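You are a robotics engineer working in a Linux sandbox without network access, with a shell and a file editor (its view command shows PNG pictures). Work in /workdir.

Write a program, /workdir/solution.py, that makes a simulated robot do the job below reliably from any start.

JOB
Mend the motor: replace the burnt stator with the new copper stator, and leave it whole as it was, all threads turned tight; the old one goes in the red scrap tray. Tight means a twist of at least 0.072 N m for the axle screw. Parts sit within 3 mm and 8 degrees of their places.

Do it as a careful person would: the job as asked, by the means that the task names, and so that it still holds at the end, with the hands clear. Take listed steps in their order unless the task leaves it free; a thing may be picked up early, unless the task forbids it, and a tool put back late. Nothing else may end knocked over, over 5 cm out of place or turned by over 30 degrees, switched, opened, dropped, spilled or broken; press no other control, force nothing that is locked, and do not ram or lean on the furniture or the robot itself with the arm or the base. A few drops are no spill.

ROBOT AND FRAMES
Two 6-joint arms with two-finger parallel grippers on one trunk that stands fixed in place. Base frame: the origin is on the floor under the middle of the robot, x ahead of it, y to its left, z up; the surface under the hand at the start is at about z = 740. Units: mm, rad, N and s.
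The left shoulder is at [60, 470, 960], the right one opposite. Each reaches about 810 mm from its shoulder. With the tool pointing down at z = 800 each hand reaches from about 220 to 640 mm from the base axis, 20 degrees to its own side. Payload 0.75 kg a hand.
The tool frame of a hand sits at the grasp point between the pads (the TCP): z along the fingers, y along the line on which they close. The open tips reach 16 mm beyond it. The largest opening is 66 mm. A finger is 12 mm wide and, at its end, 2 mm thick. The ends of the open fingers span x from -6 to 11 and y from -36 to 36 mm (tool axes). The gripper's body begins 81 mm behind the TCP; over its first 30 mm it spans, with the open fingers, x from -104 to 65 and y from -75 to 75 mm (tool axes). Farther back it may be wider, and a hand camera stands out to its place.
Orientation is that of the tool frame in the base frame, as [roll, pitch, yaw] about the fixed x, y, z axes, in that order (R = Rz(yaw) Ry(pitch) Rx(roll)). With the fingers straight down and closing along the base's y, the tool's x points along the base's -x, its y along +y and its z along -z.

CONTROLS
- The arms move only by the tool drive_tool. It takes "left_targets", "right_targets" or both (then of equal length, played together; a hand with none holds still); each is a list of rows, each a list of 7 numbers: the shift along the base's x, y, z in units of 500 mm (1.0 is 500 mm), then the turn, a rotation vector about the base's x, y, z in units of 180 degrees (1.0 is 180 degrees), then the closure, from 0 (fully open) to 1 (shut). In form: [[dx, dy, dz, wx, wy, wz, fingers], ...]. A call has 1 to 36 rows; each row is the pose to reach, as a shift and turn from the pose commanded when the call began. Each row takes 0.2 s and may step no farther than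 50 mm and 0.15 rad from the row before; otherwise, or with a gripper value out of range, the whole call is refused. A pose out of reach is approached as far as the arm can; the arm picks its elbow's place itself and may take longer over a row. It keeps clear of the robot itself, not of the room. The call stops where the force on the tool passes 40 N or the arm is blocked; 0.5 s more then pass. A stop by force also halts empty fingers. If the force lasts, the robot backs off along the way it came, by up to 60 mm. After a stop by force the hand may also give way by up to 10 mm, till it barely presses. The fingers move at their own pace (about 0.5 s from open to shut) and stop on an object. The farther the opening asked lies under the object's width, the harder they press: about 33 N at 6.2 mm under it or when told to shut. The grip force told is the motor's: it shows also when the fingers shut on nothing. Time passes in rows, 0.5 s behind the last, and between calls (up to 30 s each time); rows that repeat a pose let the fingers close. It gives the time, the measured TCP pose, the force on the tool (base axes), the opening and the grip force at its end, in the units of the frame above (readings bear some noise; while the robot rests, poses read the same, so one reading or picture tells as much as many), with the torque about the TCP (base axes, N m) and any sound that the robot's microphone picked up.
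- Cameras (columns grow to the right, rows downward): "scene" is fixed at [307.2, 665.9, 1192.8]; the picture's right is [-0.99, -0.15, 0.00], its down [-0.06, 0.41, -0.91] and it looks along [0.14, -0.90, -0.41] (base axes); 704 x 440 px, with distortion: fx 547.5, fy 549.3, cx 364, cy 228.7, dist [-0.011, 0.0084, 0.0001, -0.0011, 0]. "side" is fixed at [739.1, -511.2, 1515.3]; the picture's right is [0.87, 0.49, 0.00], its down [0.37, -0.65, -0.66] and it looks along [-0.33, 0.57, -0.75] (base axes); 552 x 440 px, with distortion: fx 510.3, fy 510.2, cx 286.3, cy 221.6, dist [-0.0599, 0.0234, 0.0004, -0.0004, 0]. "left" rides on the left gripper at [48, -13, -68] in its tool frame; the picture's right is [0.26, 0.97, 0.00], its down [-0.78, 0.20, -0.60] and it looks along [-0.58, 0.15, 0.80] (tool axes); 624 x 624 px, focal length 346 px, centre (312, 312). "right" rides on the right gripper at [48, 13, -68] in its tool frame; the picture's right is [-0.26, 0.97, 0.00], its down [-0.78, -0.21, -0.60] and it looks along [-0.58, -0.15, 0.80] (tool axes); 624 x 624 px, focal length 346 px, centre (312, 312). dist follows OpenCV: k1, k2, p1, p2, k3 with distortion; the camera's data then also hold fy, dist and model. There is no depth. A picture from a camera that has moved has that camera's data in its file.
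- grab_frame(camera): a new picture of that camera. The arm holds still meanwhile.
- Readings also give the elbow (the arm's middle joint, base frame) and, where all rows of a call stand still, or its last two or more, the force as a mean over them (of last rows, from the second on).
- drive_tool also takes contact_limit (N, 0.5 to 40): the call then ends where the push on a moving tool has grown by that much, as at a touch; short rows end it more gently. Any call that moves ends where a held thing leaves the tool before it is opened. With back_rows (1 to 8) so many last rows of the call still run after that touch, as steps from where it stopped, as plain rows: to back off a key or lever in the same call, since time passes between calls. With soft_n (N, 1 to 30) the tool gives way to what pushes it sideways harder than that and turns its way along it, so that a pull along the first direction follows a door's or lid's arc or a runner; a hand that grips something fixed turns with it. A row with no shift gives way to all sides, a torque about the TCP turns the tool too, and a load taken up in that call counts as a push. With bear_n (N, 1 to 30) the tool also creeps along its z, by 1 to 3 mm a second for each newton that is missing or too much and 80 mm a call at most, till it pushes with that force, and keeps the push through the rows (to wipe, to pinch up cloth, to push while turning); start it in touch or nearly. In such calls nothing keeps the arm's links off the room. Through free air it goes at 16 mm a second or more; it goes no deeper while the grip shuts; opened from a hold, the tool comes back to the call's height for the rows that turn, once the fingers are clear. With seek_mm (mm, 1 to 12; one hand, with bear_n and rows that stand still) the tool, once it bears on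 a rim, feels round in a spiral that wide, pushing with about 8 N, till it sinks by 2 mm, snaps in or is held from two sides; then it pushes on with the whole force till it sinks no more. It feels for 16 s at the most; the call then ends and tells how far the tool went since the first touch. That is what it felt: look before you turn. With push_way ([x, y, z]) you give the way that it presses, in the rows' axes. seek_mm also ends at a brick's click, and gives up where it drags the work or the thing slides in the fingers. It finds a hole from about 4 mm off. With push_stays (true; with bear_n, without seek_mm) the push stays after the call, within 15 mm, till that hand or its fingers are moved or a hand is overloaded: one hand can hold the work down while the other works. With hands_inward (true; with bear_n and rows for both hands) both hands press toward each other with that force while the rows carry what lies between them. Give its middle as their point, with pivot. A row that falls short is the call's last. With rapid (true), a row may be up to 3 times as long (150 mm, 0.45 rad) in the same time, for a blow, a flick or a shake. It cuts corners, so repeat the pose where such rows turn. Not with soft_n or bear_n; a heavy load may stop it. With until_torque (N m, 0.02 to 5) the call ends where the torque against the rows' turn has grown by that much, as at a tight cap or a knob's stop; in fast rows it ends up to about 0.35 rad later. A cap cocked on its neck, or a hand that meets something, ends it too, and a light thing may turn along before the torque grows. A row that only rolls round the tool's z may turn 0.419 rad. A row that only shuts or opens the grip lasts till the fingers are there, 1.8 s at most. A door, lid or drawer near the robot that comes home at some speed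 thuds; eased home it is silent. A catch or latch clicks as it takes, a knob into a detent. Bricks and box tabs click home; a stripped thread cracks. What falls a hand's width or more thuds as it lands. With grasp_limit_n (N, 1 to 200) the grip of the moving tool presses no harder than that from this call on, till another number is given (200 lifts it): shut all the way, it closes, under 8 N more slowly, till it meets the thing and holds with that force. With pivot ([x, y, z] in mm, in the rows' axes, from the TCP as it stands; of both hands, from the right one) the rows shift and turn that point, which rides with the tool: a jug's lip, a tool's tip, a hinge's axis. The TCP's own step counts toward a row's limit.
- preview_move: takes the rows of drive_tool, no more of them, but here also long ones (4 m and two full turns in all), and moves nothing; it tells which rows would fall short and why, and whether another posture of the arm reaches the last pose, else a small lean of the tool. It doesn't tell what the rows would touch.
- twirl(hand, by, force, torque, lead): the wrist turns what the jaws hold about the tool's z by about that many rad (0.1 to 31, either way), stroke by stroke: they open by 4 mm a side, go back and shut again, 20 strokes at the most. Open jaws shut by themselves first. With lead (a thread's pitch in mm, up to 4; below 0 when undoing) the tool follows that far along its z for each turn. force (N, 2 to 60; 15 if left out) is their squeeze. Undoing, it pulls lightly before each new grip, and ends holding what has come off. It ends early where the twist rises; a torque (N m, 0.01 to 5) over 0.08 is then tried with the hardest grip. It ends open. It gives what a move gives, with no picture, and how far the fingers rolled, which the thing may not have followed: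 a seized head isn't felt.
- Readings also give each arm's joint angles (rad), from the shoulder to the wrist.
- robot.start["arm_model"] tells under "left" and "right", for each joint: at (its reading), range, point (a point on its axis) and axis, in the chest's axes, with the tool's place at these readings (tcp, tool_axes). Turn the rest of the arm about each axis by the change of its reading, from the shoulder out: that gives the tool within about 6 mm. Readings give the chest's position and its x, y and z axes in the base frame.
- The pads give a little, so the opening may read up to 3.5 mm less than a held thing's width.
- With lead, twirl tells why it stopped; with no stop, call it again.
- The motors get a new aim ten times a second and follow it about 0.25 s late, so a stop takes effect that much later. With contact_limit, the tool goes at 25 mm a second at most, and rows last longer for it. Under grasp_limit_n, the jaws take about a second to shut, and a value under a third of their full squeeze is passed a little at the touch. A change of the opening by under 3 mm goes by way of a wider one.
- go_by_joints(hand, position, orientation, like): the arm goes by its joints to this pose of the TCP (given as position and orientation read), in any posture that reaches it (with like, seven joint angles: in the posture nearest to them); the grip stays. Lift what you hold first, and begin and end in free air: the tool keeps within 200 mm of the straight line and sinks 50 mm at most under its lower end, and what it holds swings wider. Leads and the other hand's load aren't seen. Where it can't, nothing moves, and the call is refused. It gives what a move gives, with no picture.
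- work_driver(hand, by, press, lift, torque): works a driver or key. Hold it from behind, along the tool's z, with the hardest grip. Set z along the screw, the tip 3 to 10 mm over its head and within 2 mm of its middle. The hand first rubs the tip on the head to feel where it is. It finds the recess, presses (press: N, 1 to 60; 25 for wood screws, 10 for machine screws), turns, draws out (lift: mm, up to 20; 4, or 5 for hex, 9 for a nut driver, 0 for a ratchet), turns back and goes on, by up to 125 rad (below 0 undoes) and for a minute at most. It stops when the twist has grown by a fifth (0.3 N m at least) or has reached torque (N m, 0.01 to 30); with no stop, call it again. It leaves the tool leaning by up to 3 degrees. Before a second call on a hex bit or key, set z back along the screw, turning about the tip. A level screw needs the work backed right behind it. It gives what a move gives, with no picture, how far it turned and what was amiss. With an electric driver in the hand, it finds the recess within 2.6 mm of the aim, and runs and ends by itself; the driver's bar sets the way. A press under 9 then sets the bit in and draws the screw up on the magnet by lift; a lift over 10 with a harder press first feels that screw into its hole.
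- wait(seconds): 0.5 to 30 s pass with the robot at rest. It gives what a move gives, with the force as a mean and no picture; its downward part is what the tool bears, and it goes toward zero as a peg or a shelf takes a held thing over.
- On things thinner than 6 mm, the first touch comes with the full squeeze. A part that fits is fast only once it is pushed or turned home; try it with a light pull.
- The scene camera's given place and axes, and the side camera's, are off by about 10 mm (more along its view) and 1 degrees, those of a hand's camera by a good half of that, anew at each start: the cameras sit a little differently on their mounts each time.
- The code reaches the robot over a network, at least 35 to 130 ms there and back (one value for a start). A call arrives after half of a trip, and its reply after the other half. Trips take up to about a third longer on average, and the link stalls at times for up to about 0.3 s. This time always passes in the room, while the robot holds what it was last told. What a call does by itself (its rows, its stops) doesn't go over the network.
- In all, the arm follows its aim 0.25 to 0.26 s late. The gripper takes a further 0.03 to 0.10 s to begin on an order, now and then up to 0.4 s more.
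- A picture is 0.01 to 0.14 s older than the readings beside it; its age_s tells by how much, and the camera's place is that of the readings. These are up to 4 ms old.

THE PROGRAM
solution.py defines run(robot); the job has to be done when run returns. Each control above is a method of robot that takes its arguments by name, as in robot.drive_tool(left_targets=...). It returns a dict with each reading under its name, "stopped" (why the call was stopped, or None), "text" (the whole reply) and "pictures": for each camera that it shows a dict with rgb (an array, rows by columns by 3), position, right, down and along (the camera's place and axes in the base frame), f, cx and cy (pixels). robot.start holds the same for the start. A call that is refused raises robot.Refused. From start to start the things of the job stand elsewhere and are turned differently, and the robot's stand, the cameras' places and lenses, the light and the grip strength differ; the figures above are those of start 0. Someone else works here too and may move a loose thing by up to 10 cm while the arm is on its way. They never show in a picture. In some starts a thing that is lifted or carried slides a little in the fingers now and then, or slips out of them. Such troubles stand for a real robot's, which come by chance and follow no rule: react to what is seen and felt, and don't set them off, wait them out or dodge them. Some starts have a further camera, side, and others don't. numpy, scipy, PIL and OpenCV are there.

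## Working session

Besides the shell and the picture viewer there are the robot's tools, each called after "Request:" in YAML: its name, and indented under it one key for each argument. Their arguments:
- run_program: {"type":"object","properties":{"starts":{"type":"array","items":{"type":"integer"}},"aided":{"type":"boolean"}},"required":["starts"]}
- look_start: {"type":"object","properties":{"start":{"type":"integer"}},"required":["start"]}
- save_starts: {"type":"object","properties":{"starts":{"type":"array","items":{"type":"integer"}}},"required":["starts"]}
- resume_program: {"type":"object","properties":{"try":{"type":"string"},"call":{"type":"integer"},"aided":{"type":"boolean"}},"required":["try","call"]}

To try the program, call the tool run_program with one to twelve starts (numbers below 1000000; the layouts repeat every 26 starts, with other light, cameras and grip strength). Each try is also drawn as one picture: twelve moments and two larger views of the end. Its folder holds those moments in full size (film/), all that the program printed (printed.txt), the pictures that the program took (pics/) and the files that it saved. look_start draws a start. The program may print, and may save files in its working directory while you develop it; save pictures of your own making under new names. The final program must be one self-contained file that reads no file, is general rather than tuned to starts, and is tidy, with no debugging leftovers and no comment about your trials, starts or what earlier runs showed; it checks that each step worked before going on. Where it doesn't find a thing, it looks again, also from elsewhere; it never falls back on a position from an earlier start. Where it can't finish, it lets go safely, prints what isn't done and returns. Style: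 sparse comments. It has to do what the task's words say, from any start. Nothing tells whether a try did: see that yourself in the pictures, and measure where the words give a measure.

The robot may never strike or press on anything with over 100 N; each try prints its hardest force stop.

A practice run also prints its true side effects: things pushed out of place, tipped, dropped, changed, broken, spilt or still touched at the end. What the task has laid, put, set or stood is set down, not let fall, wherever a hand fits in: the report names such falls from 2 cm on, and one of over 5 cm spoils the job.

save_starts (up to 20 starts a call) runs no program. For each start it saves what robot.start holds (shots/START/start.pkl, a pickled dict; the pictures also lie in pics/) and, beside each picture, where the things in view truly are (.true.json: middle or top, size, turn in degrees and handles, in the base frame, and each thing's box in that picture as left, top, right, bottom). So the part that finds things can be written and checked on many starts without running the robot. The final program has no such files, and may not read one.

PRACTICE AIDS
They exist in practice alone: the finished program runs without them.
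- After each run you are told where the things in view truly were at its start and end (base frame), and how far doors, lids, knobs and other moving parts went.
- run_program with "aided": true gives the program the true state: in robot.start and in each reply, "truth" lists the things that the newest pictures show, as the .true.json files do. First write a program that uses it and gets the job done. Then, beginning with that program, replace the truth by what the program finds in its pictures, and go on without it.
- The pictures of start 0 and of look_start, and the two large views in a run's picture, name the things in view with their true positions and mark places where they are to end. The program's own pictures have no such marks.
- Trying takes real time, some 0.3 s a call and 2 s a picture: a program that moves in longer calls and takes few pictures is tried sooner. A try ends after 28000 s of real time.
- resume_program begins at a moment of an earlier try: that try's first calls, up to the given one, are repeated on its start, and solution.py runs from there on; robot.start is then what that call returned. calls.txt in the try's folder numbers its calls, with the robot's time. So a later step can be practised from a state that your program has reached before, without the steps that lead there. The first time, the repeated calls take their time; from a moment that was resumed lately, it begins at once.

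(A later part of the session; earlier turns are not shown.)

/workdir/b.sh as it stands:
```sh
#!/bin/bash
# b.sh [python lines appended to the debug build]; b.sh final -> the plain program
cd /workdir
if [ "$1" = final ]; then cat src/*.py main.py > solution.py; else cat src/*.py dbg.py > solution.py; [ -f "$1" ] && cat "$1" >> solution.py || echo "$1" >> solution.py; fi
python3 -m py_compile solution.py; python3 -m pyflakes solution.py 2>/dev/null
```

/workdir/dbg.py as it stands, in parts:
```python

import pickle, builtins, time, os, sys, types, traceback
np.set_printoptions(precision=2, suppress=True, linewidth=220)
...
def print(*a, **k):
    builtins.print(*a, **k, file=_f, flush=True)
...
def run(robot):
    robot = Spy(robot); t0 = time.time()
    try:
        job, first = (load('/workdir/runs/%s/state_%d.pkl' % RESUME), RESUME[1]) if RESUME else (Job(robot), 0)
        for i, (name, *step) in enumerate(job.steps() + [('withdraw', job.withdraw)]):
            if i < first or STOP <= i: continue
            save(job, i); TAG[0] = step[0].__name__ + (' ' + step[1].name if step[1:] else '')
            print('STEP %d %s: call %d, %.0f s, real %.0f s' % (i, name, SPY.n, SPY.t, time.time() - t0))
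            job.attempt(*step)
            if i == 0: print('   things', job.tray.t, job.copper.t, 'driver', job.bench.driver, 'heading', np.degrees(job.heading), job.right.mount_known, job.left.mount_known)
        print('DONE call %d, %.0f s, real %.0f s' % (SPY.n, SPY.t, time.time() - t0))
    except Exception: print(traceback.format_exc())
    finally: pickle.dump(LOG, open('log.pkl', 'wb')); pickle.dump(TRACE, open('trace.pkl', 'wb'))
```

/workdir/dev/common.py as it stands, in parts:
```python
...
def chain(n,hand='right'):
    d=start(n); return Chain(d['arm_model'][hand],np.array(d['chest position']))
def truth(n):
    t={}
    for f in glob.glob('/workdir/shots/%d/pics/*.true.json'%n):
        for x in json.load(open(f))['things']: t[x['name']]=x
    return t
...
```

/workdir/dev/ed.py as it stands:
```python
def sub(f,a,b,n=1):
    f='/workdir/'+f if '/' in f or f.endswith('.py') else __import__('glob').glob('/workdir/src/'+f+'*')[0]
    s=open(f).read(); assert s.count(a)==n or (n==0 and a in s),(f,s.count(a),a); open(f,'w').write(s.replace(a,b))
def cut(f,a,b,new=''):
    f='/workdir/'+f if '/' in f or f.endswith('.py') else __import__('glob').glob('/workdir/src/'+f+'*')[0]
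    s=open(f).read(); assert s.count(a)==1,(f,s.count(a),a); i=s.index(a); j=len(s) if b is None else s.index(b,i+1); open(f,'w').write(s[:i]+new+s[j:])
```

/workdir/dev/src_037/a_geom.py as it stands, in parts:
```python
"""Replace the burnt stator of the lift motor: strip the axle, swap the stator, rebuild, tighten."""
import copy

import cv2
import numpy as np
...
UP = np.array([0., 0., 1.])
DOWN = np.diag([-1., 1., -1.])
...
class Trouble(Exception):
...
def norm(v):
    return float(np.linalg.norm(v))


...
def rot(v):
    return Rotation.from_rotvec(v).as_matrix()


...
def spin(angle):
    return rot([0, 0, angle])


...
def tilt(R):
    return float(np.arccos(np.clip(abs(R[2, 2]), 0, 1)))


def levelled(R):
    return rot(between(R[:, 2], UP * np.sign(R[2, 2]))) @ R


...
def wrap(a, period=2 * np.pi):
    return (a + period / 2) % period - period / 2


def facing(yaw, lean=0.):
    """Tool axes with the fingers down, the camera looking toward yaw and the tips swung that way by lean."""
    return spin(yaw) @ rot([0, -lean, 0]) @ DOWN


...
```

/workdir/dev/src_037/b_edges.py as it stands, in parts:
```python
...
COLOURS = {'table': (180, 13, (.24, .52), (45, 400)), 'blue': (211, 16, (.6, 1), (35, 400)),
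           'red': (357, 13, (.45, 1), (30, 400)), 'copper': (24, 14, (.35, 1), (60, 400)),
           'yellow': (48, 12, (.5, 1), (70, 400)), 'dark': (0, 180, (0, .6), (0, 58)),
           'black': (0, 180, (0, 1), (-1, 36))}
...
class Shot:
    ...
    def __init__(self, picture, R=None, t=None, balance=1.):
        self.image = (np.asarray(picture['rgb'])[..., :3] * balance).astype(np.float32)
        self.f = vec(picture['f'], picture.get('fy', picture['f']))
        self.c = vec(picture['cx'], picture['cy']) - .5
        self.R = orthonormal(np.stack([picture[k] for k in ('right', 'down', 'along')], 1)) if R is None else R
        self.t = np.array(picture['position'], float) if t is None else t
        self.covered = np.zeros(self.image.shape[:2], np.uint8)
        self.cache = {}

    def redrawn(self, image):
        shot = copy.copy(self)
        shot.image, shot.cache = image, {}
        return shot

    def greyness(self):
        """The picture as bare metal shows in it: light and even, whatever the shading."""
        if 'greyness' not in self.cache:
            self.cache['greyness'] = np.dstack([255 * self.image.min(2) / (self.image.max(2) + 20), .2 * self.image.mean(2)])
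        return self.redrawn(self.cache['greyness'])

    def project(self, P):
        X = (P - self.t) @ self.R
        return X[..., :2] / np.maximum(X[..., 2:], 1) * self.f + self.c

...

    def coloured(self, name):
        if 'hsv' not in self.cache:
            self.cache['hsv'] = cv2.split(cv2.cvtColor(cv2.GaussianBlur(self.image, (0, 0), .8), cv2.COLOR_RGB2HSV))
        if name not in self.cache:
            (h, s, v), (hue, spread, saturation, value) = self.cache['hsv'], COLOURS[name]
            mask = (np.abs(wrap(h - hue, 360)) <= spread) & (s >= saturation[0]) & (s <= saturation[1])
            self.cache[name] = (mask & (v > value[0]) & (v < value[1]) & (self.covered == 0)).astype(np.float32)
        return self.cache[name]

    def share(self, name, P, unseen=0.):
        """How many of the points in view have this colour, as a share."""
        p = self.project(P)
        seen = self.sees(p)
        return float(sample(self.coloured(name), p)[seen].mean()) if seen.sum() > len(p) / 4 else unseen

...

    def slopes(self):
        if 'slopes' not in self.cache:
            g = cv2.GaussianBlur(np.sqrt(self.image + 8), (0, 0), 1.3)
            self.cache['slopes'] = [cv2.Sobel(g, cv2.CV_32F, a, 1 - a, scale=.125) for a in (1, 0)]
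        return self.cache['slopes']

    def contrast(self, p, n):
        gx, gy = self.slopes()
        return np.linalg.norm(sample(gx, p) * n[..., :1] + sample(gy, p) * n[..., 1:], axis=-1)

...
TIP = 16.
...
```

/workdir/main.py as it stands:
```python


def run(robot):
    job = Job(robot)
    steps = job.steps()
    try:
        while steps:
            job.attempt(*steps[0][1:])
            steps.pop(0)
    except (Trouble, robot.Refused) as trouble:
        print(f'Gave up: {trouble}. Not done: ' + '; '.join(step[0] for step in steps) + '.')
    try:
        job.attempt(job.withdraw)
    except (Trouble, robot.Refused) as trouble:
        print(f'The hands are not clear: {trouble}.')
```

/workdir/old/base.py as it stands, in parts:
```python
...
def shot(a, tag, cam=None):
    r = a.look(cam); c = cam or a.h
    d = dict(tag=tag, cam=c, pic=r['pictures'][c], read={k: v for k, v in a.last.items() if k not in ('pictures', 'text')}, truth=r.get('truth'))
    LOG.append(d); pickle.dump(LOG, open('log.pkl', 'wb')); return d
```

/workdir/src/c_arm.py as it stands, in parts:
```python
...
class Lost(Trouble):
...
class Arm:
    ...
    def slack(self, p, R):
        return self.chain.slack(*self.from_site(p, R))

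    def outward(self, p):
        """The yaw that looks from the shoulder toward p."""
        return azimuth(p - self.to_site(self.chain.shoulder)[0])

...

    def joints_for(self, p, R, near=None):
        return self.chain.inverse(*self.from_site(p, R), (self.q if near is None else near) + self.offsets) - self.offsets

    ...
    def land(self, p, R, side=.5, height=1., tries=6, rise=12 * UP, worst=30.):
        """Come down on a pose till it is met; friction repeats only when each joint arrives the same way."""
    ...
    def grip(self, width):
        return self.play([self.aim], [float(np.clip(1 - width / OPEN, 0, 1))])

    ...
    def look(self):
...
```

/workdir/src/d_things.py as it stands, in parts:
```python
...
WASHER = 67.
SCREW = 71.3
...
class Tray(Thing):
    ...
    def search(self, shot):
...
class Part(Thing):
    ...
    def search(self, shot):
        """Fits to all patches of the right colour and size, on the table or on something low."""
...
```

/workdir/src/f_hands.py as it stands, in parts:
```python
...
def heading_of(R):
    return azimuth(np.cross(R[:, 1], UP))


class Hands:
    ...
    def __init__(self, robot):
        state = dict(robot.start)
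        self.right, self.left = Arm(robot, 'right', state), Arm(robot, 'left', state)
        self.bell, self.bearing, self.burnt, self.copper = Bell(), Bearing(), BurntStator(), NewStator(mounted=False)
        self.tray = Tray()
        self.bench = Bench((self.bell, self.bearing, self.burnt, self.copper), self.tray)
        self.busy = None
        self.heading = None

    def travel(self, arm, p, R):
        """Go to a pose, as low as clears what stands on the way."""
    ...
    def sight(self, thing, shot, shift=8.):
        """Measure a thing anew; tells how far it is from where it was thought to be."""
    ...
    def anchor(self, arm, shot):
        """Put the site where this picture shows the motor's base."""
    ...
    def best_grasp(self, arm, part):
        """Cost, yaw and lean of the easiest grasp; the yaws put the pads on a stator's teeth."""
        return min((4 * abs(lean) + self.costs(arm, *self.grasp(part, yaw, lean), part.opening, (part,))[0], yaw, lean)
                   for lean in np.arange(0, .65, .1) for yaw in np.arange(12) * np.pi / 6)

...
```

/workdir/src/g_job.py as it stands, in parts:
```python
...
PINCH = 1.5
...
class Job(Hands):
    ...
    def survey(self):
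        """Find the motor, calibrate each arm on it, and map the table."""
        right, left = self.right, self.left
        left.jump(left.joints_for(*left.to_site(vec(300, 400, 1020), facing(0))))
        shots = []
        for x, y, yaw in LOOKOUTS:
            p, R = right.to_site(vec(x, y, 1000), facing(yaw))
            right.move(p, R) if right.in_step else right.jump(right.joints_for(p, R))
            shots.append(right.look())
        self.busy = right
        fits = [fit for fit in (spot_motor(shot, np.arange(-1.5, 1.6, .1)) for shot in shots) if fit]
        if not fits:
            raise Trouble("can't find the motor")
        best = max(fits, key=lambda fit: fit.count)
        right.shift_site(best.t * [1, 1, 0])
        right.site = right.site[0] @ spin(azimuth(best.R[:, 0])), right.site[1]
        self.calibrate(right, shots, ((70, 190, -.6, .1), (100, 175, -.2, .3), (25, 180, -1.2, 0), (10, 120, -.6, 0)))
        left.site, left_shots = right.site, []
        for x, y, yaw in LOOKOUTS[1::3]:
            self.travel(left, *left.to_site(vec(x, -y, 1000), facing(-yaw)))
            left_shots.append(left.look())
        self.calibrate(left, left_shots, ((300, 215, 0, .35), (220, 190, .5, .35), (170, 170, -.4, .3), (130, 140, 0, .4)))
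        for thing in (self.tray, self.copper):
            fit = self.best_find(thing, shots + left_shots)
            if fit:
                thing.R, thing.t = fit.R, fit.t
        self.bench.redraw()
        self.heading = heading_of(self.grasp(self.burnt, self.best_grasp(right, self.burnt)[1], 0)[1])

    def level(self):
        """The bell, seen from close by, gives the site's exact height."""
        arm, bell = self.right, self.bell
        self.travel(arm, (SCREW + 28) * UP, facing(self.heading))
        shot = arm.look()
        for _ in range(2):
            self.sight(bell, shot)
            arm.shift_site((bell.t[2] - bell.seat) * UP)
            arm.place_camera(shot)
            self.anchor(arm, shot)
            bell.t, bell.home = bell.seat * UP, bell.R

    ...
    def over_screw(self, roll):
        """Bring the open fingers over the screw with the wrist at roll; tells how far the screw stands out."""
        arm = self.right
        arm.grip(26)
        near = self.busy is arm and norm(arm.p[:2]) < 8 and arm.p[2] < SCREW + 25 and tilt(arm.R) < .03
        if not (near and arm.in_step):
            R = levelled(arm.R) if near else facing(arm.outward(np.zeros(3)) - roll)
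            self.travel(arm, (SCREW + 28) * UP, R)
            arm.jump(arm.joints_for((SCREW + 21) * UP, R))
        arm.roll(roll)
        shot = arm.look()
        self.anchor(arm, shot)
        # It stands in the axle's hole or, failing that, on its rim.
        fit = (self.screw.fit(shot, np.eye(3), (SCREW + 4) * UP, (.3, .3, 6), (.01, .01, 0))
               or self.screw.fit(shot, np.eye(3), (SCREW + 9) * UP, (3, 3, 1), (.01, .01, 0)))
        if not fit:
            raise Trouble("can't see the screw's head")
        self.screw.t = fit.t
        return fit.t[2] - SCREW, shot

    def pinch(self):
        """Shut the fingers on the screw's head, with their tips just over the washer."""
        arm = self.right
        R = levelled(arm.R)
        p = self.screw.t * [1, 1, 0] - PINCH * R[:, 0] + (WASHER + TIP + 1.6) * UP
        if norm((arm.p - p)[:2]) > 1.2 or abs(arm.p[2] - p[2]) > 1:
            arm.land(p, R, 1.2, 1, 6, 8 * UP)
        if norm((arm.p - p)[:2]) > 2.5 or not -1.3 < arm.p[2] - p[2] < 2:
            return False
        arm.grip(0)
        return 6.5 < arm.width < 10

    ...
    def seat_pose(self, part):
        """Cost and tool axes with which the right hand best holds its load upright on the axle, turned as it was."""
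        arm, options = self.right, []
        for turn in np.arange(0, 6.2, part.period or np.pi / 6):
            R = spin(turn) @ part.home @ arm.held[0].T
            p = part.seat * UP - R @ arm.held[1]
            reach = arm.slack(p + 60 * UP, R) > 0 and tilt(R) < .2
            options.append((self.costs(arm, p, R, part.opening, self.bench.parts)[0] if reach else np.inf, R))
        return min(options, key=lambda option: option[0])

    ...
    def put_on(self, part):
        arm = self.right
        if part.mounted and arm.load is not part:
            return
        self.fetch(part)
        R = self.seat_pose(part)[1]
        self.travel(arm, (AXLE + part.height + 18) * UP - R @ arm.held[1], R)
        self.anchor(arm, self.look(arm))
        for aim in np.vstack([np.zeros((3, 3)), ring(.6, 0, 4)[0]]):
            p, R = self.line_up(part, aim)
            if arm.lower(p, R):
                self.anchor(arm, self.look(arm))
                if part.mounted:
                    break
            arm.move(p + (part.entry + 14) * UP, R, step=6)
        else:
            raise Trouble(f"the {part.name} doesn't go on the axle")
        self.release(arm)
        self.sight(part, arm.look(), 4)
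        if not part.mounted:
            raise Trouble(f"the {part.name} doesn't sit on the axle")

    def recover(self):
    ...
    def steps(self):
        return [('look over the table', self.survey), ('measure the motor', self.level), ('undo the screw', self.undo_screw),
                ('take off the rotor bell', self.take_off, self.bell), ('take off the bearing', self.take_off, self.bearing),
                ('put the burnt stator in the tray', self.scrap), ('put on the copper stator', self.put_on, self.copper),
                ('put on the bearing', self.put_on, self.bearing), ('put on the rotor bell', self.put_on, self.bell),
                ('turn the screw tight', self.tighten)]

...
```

```bash
cd /workdir && sed -n '/STEP 6/,/STEP 7/p' runs/040_start5/out.txt | grep -E -B4 "lower" | grep -E "fit|lower|shift" | awk '/fit/{f=$0;next}{if(f)print f; f=""; print}' | cut -c1-170; cat > dev/t16.py <<'E'
exec(open('/workdir/dev/common.py').read())
for n in range(26):
    try: t=truth(n); c=chain(n)
    except Exception as e: print(n,'-'); continue
    m=np.array(t['rotor bell']['centre']); print(n,m[:2],'%.0f'%c.slack(np.r_[m[:2],835],DOWN),end=' | ')
E
python3 dev/t16.py; grep -h "lower" runs/040_*/out.txt | grep -v "^$" | awk '{print $2}' | sort | uniq -c; for s in 3 4 7 8 9 12 16; do echo "== $s"; grep -E "STEP [678]|lower" runs/040_start$s/out.txt | cut -c1-75 | sed 's/: call.*//' | tr '\n' ' ' | sed -e 's/STEP/\nSTEP/g' -e 's/  */ /g' -e 's/put on the//g'; echo; done
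```

```text
      #208 fit copper stator m0.71 s0.83 n120 [-0.16 -0.37 81.94] d [0.01 0.01 0.  ] [-0.1  0.2] y150.2 TRUE [ 2.  0. 75.] y30 t0 (0)
      shift [-0.82  0.05 -0.  ]
    lower False 1 [ 3.49  0.44 39.73] F [8.5, 6.6, 0.2]
      #221 fit copper stator m0.59 s0.76 n108 [ 0.79 -0.7  84.36] d [ 0.   -0.02  0.04] [-0.  -0.4] y120.0 TRUE [ 1.  0. 76.] y0 t0 (0)
      shift [ 0.14  0.12 -0.  ]
    lower False 3 [ 2.53  1.43 35.98] F [-4.9, -3.3, 8.9]
      #234 fit copper stator m0.57 s0.76 n109 [-0.32 -0.23 83.02] d [ 0.   -0.    0.01] [-0.1  0.2] y120.0 TRUE [ 1.  0. 76.] y0 t0 (0)
      shift [-0.3  -0.21 -0.  ]
    lower False 1 [ 2.32  1.45 41.35] F [7.6, 7.5, 0.3]
      #242 fit copper stator m0.57 s0.75 n108 [ 0.39 -0.33 81.88] d [-0.01  0.03 -0.04] [0.1 0.2] y120.0 TRUE [ 1.  0. 75.] y0 t0 (0)
      shift [-0.05 -0.14 -0.  ]
    lower False 2 [ 2.66  0.73 34.92] F [4.5, 3.7, 13.0]
      #255 fit copper stator m0.56 s0.80 n115 [ 0.36  1.05 80.84] d [-0.    0.03 -0.04] [0.  0.1] y120.1 TRUE [ 1.  1. 72.] y0 t0 (0)
      shift [0.18 0.55 0.  ]
    lower False 2 [ 1.88  0.85 34.93] F [0.4, 0.8, 13.0]
      #266 fit copper stator m0.64 s0.81 n117 [-0.96  0.06 82.21] d [-0.01  0.01 -0.03] [ 0.  -0.1] y120.2 TRUE [ 0.  1. 74.] y0 t0 (0)
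      shift [ 0.29 -0.07 -0.  ]
    lower False 2 [ 0.33  0.29 34.08] F [-16.0, -12.7, 10.6]
      #271 fit copper stator m0.57 s0.81 n116 [ 0.19 -0.88 83.82] d [-0.01  0.05 -0.09] [ 0.2 -0. ] y119.9 TRUE [ 1.  0. 76.] y0 t0 (0)
      shift [-0.09  0.01 -0.  ]
    lower False 2 [-0.26 -0.12 34.3 ] F [2.4, 3.1, 14.7]
      #287 fit copper stator m0.55 s0.78 n112 [-0.13 -0.48 80.55] d [ 0.02  0.11 -0.15] [0.1 0.2] y89.7 TRUE [ 0.  0. 73.] y-31 t0 (0)
      shift [ 0.24 -0.24 -0.  ]
    lower True 4 [-0.17 -0.57 -1.01] F [-1.3, -0.3, 2.7]
0 [ 515. -150.] 44 | 1 [ 465. -150.] 84 | 2 [465. -50.] 17 | 3 [ 415. -150.] 122 | 4 [ 515. -200.] 72 | 5 [ 515. -100.] 14 | 6 [ 515. -100.] 14 | 7 [ 465. -150.] 84 | 8 [ 565. -200.] 28 | 9 [ 465. -100.] 52 | 10 [ 465. -100.] 52 | 11 [ 515. -150.] 44 | 12 [ 465. -100.] 52 | 13 [ 465. -100.] 52 | 14 [ 465. -100.] 52 | 15 [465. -50.] 17 | 16 [ 465. -200.] 113 | 17 [ 465. -100.] 52 | 18 [ 515. -200.] 71 | 19 [ 465. -100.] 52 | 20 [ 465. -200.] 113 | 21 [415. -50.] 51 | 22 [ 515. -150.] 44 | 23 [ 515. -100.] 14 | 24 [465. -50.] 18 | 25 [ 515. -200.] 72 |      10 False
     24 True
== 3

STEP 6  copper stator lower False 2 [ 1.75 3.16 34.81] F [2.0, 2.1, 14.3] lower True 5 [0.27 0.93 0.76] F [-1.1, 0.7, 2.9] lower True 4 [ 0.32 -0.02 1.27] F [-0.6, 2.8, 2.5] 
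STEP 7  bearing lower True 3 [0.13 0.34 0.29] F [-2.0, -3.3, 7.0] 
STEP 8  rotor bell lower True 3 [ 0.51 0.33 -0.29] F [-1.9, -0.3, 6.7] 
== 4

STEP 6  copper stator lower True 5 [ 0.44 0.17 -0.67] F [-0.1, 0.1, 7.0] 
STEP 7  bearing lower True 3 [ 0.21 0.36 -0.66] F [-5.4, -3.1, 6.2] 
STEP 8  rotor bell lower True 2 [-0.6 -0.59 -0.42] F [-1.5, -0.7, 3.9] 
== 7

STEP 6  copper stator lower True 5 [ 0.08 -0.01 -0.61] F [0.8, 0.5, 8.5] 
STEP 7  bearing lower False 2 [ 1.02 0.27 16.8 ] F [-2.1, -0.9, 12.7] lower True 3 [ 0.2 -0.25 -0.11] F [0.2, 0.9, 7.3] 
STEP 8  rotor bell lower True 3 [ 0.75 -0.74 -0.88] F [-1.3, -0.9, 10.6] 
== 8

STEP 6  copper stator lower True 6 [ 0.46 -0.03 -0.34] F [-0.3, 0.0, 10.5] 
STEP 7  bearing lower True 4 [ 0.59 -0.45 -0.4 ] F [4.9, 3.2, 13.4] 
STEP 8  rotor bell lower True 3 [ 0.6 -0.58 -0.43] F [0.7, 0.5, 8.5] 
== 9

STEP 6  copper stator lower True 5 [-0.12 0.14 0.39] F [-7.3, -7.6, 3.3] 
STEP 7  bearing lower True 3 [ 0.62 -0.15 0. ] F [1.9, 2.6, 6.5] 
STEP 8  rotor bell lower True 2 [0.34 0.05 0.08] F [-3.7, -3.6, 5.3] 
== 12

STEP 6  copper stator lower True 5 [ 0.15 0.04 -0.81] F [-10.1, -7.4, 9.3] 
STEP 7  bearing lower True 3 [ 0.39 -0.44 -0.49] F [4.8, 3.8, 11.9] 
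STEP 8  rotor bell lower True 3 [ 0.31 -0.07 -0.83] F [-11.8, -11.2, 10.7] 
== 16

STEP 6  copper stator lower True 5 [ 0.64 0.07 -0.74] F [-5.2, -3.0, 12.1] 
STEP 7  bearing lower False 2 [ 3.23 0.12 18.1 ] F [0.3, -0.8, 12.4] lower True 3 [ 0.24 -0.76 -0.31] F [-2.3, -2.1, 6.6] 
STEP 8  rotor bell lower True 3 [ 0.71 0.25 -1. ] F [-0.3, 0.9, 5.1] 
```

```bash
cd /workdir && sed -n '188,215p' runs/040_start3/out.txt | cut -c1-170; echo; sed -n '/STEP 2/,/STEP 3/p' runs/040_start9/out.txt | grep -E "land|pinch|twist|  #.* screw [-0-9]" | sed -e 's/TRUE.*//' | cut -c1-140 | head -40
```

```text
      #210 fit copper stator m0.73 s0.74 n104 [ 0.55  0.35 80.76] d [ 0.12 -0.07 -0.17] [ 0.5 -1.1] y60.0 TRUE [ 1.  0. 71.] y60 t1 (0)
      #210 fit copper stator m0.72 s0.72 n101 [ 0.4   0.35 80.98] d [-0.15 -0.    0.22] [ 0.1 -0.2] y59.9 TRUE [ 1.  0. 71.] y60 t1 (0)
      held [3.49 0.12 0.32] [0.3 4.5] w 40.3
    lower True 5 [0.27 0.93 0.76] F [-1.1, 0.7, 2.9]
      #216 fit copper stator m0.61 s0.57 n80 [ 0.31  0.85 43.35] d [ 0.04 -0.08  0.57] [-1.4  1.9] y57.9 TRUE [ 0.  0. 35.] y58 t3 (0)
      #216 fit copper stator NONE [ 0.31  0.85 43.35] TRUE [ 0.  0. 35.] y58 t3 (0)
      held [ 3.45  0.03 -0.25] [0.5 6.9] w 40.1
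      shift [-0.09  0.13  0.  ]
    #216 release at [ 0.4   0.72 43.35] F [-1.1, 0.7, 2.9]
      #220 fit copper stator m0.70 s0.75 n117 [-1.78  0.09 45.82] d [-2.06 -0.55  2.06] [-1.2  1.7] y58.3 TRUE [ 0.  0. 34.] y58 t0 (0)
the copper stator doesn't sit on the axle; trying again
    grasp right copper stator [0.01 5.76 0.  ]
    grasp left copper stator [inf  0.  0.]
    grasp right copper stator [0.01 5.76 0.  ]
    #225 travel right 1 [ 1.  2. 94.] yaw 28 lean 0 miss [-1.  1.  1.]
      #226 fit copper stator m0.74 s0.82 n128 [-1.    0.17 43.88] d [ 0.78  0.08 -1.94] [-0.  -0.3] y58.2 TRUE [ 0.  0. 34.] y58 t0 (0)
      land True 1 at [ 1.64  1.58 70.88] miss [0.13 1.45 0.49] [ 0.  -0.1  0.1] sag [ -1. -16. -13.   1.   4.  -1.]
      #228 fit copper stator m0.67 s0.74 n116 [-0.23  0.49 42.14] d [ 0.77  0.32 -1.74] [ 0.  -0.1] y58.2 TRUE [ 0.  0. 34.] y58 t0 (0)
      land True 6 at [ 2.42  1.91 45.14] miss [1.57 0.59 0.2 ] [-0.1 -0.2  0.1] sag [ -1. -17. -10.   2.   3.  -2.]
      #235 fit copper stator m0.62 s0.65 n102 [ 0.36  0.73 42.51] d [0.58 0.24 0.37] [-0.4 -0.1] y57.9 TRUE [ 0.  0. 34.] y58 t0 (0)
    #236 gripped [ 3.39  2.01 44.64] w 40.0
    lifted [ 2.66  1.8  50.66] w 40.1 held [3.28 0.   2.13]
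      #238 fit copper stator m0.67 s0.67 n97 [-0.31  0.11 47.17] d [-0.08 -0.1  -1.41] [-0.9  0. ] y57.0 TRUE [ 0.  0. 39.] y57 t1 (0)
      #238 fit copper stator m0.67 s0.65 n93 [-0.33  0.13 47.13] d [-0.02  0.02 -0.04] [-0.7  0.6] y57.1 TRUE [ 0.  0. 39.] y57 t1 (0)
      held [ 3.37 -0.01  3.58] [-0.1 -0. ] w 40.1
    #240 travel right 2 [  3.   2. 100.] yaw 32 lean 0 miss [-1.  1. -2.]
      #241 fit copper stator m0.77 s0.72 n103 [-0.64  1.21 93.45] d [ 0.12  0.   -0.19] [-0.1 -0.4] y59.6 TRUE [ 0.  0. 85.] y60 t0 (0)
      #241 fit copper stator m0.77 s0.73 n104 [-0.72  1.18 93.57] d [-0.07 -0.02  0.12] [-0.1  0.3] y59.6 TRUE [ 0.  0. 85.] y60 t0 (0)

    #44 screw 0.83 
      land True 3 at [-0.49 -1.24 84.6 ] miss [ 0.12  0.26 -0.01] [-0.   0.1 -0.1] sag [  3. -21.  -8.   1.   2.   2.]
    pinch False 4 w 17.1 [-0.18 -0.87 82.78] [0.9, 1.5, 4.3] grip 33.1 
    #51 screw 0.74 
      land False 6 at [-0.43 -1.24 84.6 ] miss [1.51 0.26 2.41] [ 0.1 -0.3  0.2] sag [  3. -20. -12.   2.   5.   4.]
    pinch False 6 w 26.0 [ 1.07 -0.97 87.01] [-0.3, 0.0, 3.3] grip 0.0 
    #60 screw 1.31 
    pinch True 1 w 7.4 [-0.52 -1.76 84.4 ] [-3.1, -2.4, 3.5] grip 33.1 
    twist True -2.89 of -2.90 [-1.22 -0.95 85.09] w 7.4 F [9.3, 7.5, 1.6] T [-0.1, 0.15, 0.0]
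    #65 screw 1.03 
      land True 4 at [-0.59 -1.2  84.6 ] miss [-0.86 -0.07  0.18] [ 0.   0.2 -0. ] sag [  1. -19. -12.   1.   5.   2.]
    pinch True 5 w 8.1 [-0.55 -1.55 84.38] [1.5, 1.6, 5.9] grip 33.1 
    twist True -2.89 of -2.90 [-1.46 -0.54 85.27] w 8.1 F [1.5, 1.1, 2.1] T [0.16, -0.14, 0.0]
    #74 screw 4.07 
      land True 4 at [-0.63 -1.32 84.6 ] miss [-0.5   0.72 -0.13] [-0.1  0.1  0.1] sag [  1. -20. -10.   1.   4.   3.]
    pinch True 5 w 7.8 [-0.13 -1.1  84.39] [-4.1, -4.2, 3.8] grip 33.2 
    twist True -2.89 of -2.90 [-0.23 -0.69 85.18] w 7.8 F [3.0, 2.3, 2.5] T [-0.13, 0.06, -0.01]
    #83 screw 2.07 
      land True 2 at [-0.65 -1.17 84.6 ] miss [-0.87  0.25 -0.19] [ 0.2 -0.1 -0.1] sag [  2. -20. -11.   1.   5.   3.]
    pinch False 3 w 16.5 [-1.32 -2.32 82.88] [-6.2, -5.3, 1.3] grip 32.8 
    #89 screw 1.99 
      land True 3 at [-0.51 -1.4  84.6 ] miss [ 0.55  0.39 -0.4 ] [ 0.1  0.  -0.1] sag [  2. -18. -13.   1.   6.   3.]
    pinch False 4 w 16.3 [-0.57 -2.01 82.67] [-7.9, -7.3, 1.2] grip 33.5 
    #96 screw 2.62 
      land True 1 at [-0.45 -1.17 84.6 ] miss [ 0.99  0.52 -0.31] [-0.1 -0.   0.1] sag [  2. -19. -11.   1.   5.   3.]
    pinch False 2 w 11.1 [ 1.34 -1.65 84.39] [-0.8, -1.3, 5.2] grip 32.9 
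    #101 screw 4.21 
      land True 1 at [-0.61 -1.63 84.6 ] miss [-0.03  0.48 -0.91] [-0.   0.1  0.1] sag [  2. -20. -11.   1.   5.   3.]
    pinch False 2 w 16.4 [-0.95 -1.66 82.88] [-1.4, -1.0, 1.5] grip 33.0 
    #106 screw 4.59 
      land True 2 at [-0.6  -1.54 84.6 ] miss [-0.63  0.6   0.37] [-0.2  0.1  0. ] sag [  1. -21.  -9.   1.   3.   2.]
    pinch True 3 w 7.9 [ 0.07 -1.05 84.1 ] [6.4, 6.4, 7.5] grip 32.7 
    twist True -2.89 of -2.90 [-0.43 -0.65 85.  ] w 7.9 F [-2.4, -1.3, -0.4] T [0.08, -0.2, 0.02]
    #113 screw 3.55 
    pinch True 1 w 7.8 [ 0.05 -0.89 84.99] [-5.1, -3.8, 0.0] grip 33.0 
    twist True -2.89 of -2.90 [-0.25 -0.49 85.7 ] w 7.8 F [-1.6, -1.5, 0.5] T [0.08, -0.21, 0.01]
    #118 screw 3.80 
      land True 1 at [-0.52 -1.3  84.6 ] miss [ 0.97  0.04 -0.3 ] [ 0.2  0.1 -0.1] sag [  2. -22.  -8.   0.   3.   3.]
    pinch True 2 w 7.7 [-0.16 -0.55 84.3 ] [-3.6, -3.1, 4.5] grip 33.4 
    twist True -2.90 of -2.90 [-0.16 -0.15 85.2 ] w 7.7 F [5.2, 5.4, 2.8] T [-0.15, 0.14, 0.04]
```

```bash
cd /workdir && cat > dev/pin.py <<'E'
import re,glob,sys,numpy as np
np.set_printoptions(precision=2,suppress=True,linewidth=190)
rows=[]
for f in sorted(sum((glob.glob('/workdir/runs/%s*/out.txt'%p) for p in sys.argv[1:]),[])):
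    L=open(f).read().split('\n'); step=0; land=None; tz=None
    for i,l in enumerate(L):
        if l.startswith('STEP'): step=int(l.split()[1])
        m=re.search(r'screw (-?[\d.]+) (TRUE \[\s*(\S+)\s+(\S+)\s+(\S+)\])?',l)
        if m and l.startswith('    #'): land=None; tz=float(m.group(5)) if m.group(5) else -1
        m=re.search(r'land \w+ \d+ at \[(.*?)\] miss \[(.*?)\]',l)
        if m: land=np.array(m.group(1).split(),float)+np.array(m.group(2).split(),float)
        m=re.search(r'pinch (\w+) \d+ w (\S+) \[(.*?)\]',l)
        if m:
            p=np.array(m.group(3).split(),float); tw=None
            for k in L[i+1:i+3]:
                t=re.search(r'twist (\w+) (\S+) of (\S+) \[(.*?)\] w (\S+)',k)
                if t: tw=t
            rows.append((f.split('/')[-2],step,m.group(1),float(m.group(2)),np.nan if land is None else land[2],p[2],tz,tw and tw.group(1),tw and float(tw.group(4).split()[2]),tw and float(tw.group(3)),p[:2]))
z=np.array([r[5] for r in rows]); l=np.array([r[4] for r in rows])
print(len(rows),'creep',np.nanmean(z-l),np.nanstd(z-l),'z',z.mean(),z.std())
for a in np.arange(82,87.5,.5):
    R=[r for r in rows if a<=r[5]<a+.5 and r[3]<20]; print(a,len(R),'bad pinch',sum(r[2]=='False' for r in R),'stopped',sum(r[7]=='False' for r in R))
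for r in rows:
    if r[7]=='False' or (r[2]=='False' and r[5]>83.3): print(r)
E
python3 dev/pin.py 038 040
```

```text
226 creep -0.6584057971014438 0.590921960046286 z 84.31637168141593 0.7763222371124157
82.0 2 bad pinch 2 stopped 0
82.5 5 bad pinch 4 stopped 0
83.0 13 bad pinch 3 stopped 0
83.5 55 bad pinch 4 stopped 1
84.0 65 bad pinch 2 stopped 0
84.5 49 bad pinch 0 stopped 2
85.0 21 bad pinch 1 stopped 0
85.5 11 bad pinch 0 stopped 2
86.0 0 bad pinch 0 stopped 0
86.5 0 bad pinch 0 stopped 0
87.0 1 bad pinch 0 stopped 0
('038_start25', 2, 'False', 25.3, np.float64(87.08999999999999), np.float64(87.09), 61.0, None, None, None, array([-0.87, -0.68]))
('038_start25', 2, 'False', 11.3, np.float64(85.14999999999999), np.float64(83.69), 64.0, None, None, None, array([ 0.25, -2.51]))
('040_start3', 9, 'False', 11.6, np.float64(84.46), np.float64(83.97), 64.0, None, None, None, array([-2.92,  0.76]))
('040_start3', 9, 'False', 11.2, np.float64(84.46), np.float64(83.89), 64.0, None, None, None, array([-2.27,  0.86]))
('040_start4', 2, 'True', 7.7, nan, np.float64(85.9), 61.0, 'False', 87.9, -2.9, array([-0.94, -0.5 ]))
('040_start4', 9, 'True', 7.6, nan, np.float64(85.61), 61.0, 'False', 87.22, 2.6, array([-1.87, -0.86]))
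('040_start4', 9, 'True', 7.6, nan, np.float64(84.8), 61.0, 'False', 86.81, -0.54, array([-2.11, -0.77]))
('040_start7', 9, 'True', 7.5, np.float64(85.46), np.float64(84.96), 61.0, 'False', 84.5, 2.6, array([-2.22, -0.05]))
('040_start7', 9, 'True', 7.5, np.float64(83.88), np.float64(83.59), 61.0, 'False', 82.88, -0.54, array([0.72, 1.03]))
('040_start9', 2, 'False', 26.0, np.float64(87.00999999999999), np.float64(87.01), 61.0, None, None, None, array([ 1.07, -0.97]))
('040_start9', 2, 'False', 11.1, np.float64(84.28999999999999), np.float64(84.39), 63.0, None, None, None, array([ 1.34, -1.65]))
('040_start9', 2, 'False', 10.1, np.float64(84.21), np.float64(85.2), 66.0, None, None, None, array([-0.81,  0.87]))
('040_start9', 2, 'False', 16.6, np.float64(84.17999999999999), np.float64(83.87), 66.0, None, None, None, array([-0.54, -1.88]))
('040_start9', 2, 'False', 16.3, np.float64(83.77), np.float64(83.47), 66.0, None, None, None, array([ 0.03, -1.74]))
('040_start9', 9, 'False', 11.0, np.float64(84.1), np.float64(84.19), 61.0, None, None, None, array([-2.15,  0.52]))
```

```bash
cd /workdir && python3 - <<'E'
exec(open('/workdir/dev/ed.py').read())
sub('a',"import copy\n","import copy\nfrom functools import lru_cache\n")
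sub('b',"        self.cache = {}\n","")
sub('b',"shot.image, shot.cache = image, {}","shot.image = image")
cut('b',"    def greyness(self):","    def project(",'''    @lru_cache(1)
    def greyness(self):
        """The picture as bare metal shows in it: light and even, whatever the shading."""
        return self.redrawn(np.dstack([255 * self.image.min(2) / (self.image.max(2) + 20), .2 * self.image.mean(2)]))

''')
cut('b',"    def coloured(self, name):","    def share(",'''    @lru_cache(2)
    def coloured(self, name):
        h, s, v = cv2.split(cv2.cvtColor(cv2.GaussianBlur(self.image, (0, 0), .8), cv2.COLOR_RGB2HSV))
        hue, spread, saturation, value = COLOURS[name]
        mask = (np.abs(wrap(h - hue, 360)) <= spread) & (s >= saturation[0]) & (s <= saturation[1])
        return (mask & (v > value[0]) & (v < value[1]) & (self.covered == 0)).astype(np.float32)

''')
cut('b',"    def slopes(self):","    def contrast(",'''    @lru_cache(1)
    def slopes(self):
        g = cv2.GaussianBlur(np.sqrt(self.image + 8), (0, 0), 1.3)
        return [cv2.Sobel(g, cv2.CV_32F, a, 1 - a, scale=.125) for a in (1, 0)]

''')
# the grey copy must not keep a stale camera place
sub('b','''    @lru_cache(1)
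    def greyness(self):''','''    def greyness(self):''')
sub('c','''    def joints_for(self, p, R, near=None):''','''    def leaned(self, p, R, slack):
        """R, with the tips swung outward as far as it takes to have this much slack."""
        angle = np.clip((slack - self.slack(p, R)) / self.chain.hand, 0, .15)
        return rot(-angle * spin(self.outward(p))[:, 1]) @ R

    def joints_for(self, p, R, near=None):''')
sub('f',"        self.heading = None\n","        self.heading, self.lean = None, 0.\n")
sub('f',"""                   for lean in np.arange(0, .65, .1) for yaw""","""                   for lean in np.arange(self.lean * (arm is self.right), .65, .1) for yaw""")
sub('g',"""        self.heading = heading_of(""","""        self.lean = tilt(right.leaned(90 * UP, DOWN, 32))
        self.heading = heading_of(""")
sub('g',"""        self.travel(arm, (SCREW + 28) * UP, facing(self.heading))
""","""        self.travel(arm, (SCREW + 28) * UP, facing(self.heading, self.lean))
""")
sub('g',"tilt(R) < .2\n","tilt(R) < max(.2, self.lean + .1)\n")
sub('g',"""and tilt(arm.R) < .03
        if not (near and arm.in_step):
            R = levelled(arm.R) if near else facing(arm.outward(np.zeros(3)) - roll)
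""","""and tilt(arm.R) < .1
        if not (near and arm.in_step):
            R = arm.leaned((SCREW + 28) * UP, levelled(arm.R) if near else facing(arm.outward(np.zeros(3)) - roll), 8)
""")
cut('g',"        R = levelled(arm.R)\n        p = self.screw.t","        arm.grip(0)\n        return 6.5",'''        R = arm.leaned((SCREW + 21) * UP, levelled(arm.R), 8)
        tips = WASHER + 1.6 + .6 * np.clip(self.screw.t[2] - SCREW - 1.5, 0, 2.5)
        p = np.r_[self.screw.t[:2], tips] - R @ [PINCH, 0, TIP]
        if norm((arm.p - p)[:2]) > 1.2 or abs(arm.p[2] - p[2]) > .9:
            arm.land(p + .5 * UP, R, 1.2, .9, 6, 8 * UP)
        if norm((arm.p - p)[:2]) > 2.5 or not -1.2 < arm.p[2] - p[2] < 2.2:
            return False
''')
sub('g',"""        self.sight(part, arm.look(), 4)
        if not part.mounted:
            raise Trouble(f"the {part.name} doesn't sit on the axle")
""","""        shot = arm.look()
        self.anchor(arm, shot)
        fit = part.fit(shot, levelled(part.R), part.seat * UP, (.5, .5, 6), (.015, .015, .2))
        if not fit or fit.t[2] > part.seat + 2.8:
            raise Lost(part, "doesn't sit on the axle")
        part.R, part.t = levelled(fit.R), part.seat * UP
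""")
sub('dbg.py',"'heading', np.degrees(job.heading),","'heading', np.degrees(job.heading), 'lean %.2f' % job.lean,")
sub('dbg.py',"""        print('DONE call %d, %.0f s, real %.0f s' % (SPY.n, SPY.t, time.time() - t0))""","""        print('DONE call %d, %.0f s, real %.0f s, cpu %.0f s, %.0f MB' % (SPY.n, SPY.t, time.time() - t0, time.process_time(), resource.getrusage(0).ru_maxrss / 1024))""")
sub('dbg.py',"import pickle,","import resource, pickle,")
E
./b.sh ""; grep -n "cache" src/*.py | head; rm -rf runs/00[0-9]_* runs/01[0-9]_*/film
```

```text
src/a_geom.py:3:from functools import lru_cache
src/b_edges.py:66:    @lru_cache(2)
src/b_edges.py:95:    @lru_cache(1)
```

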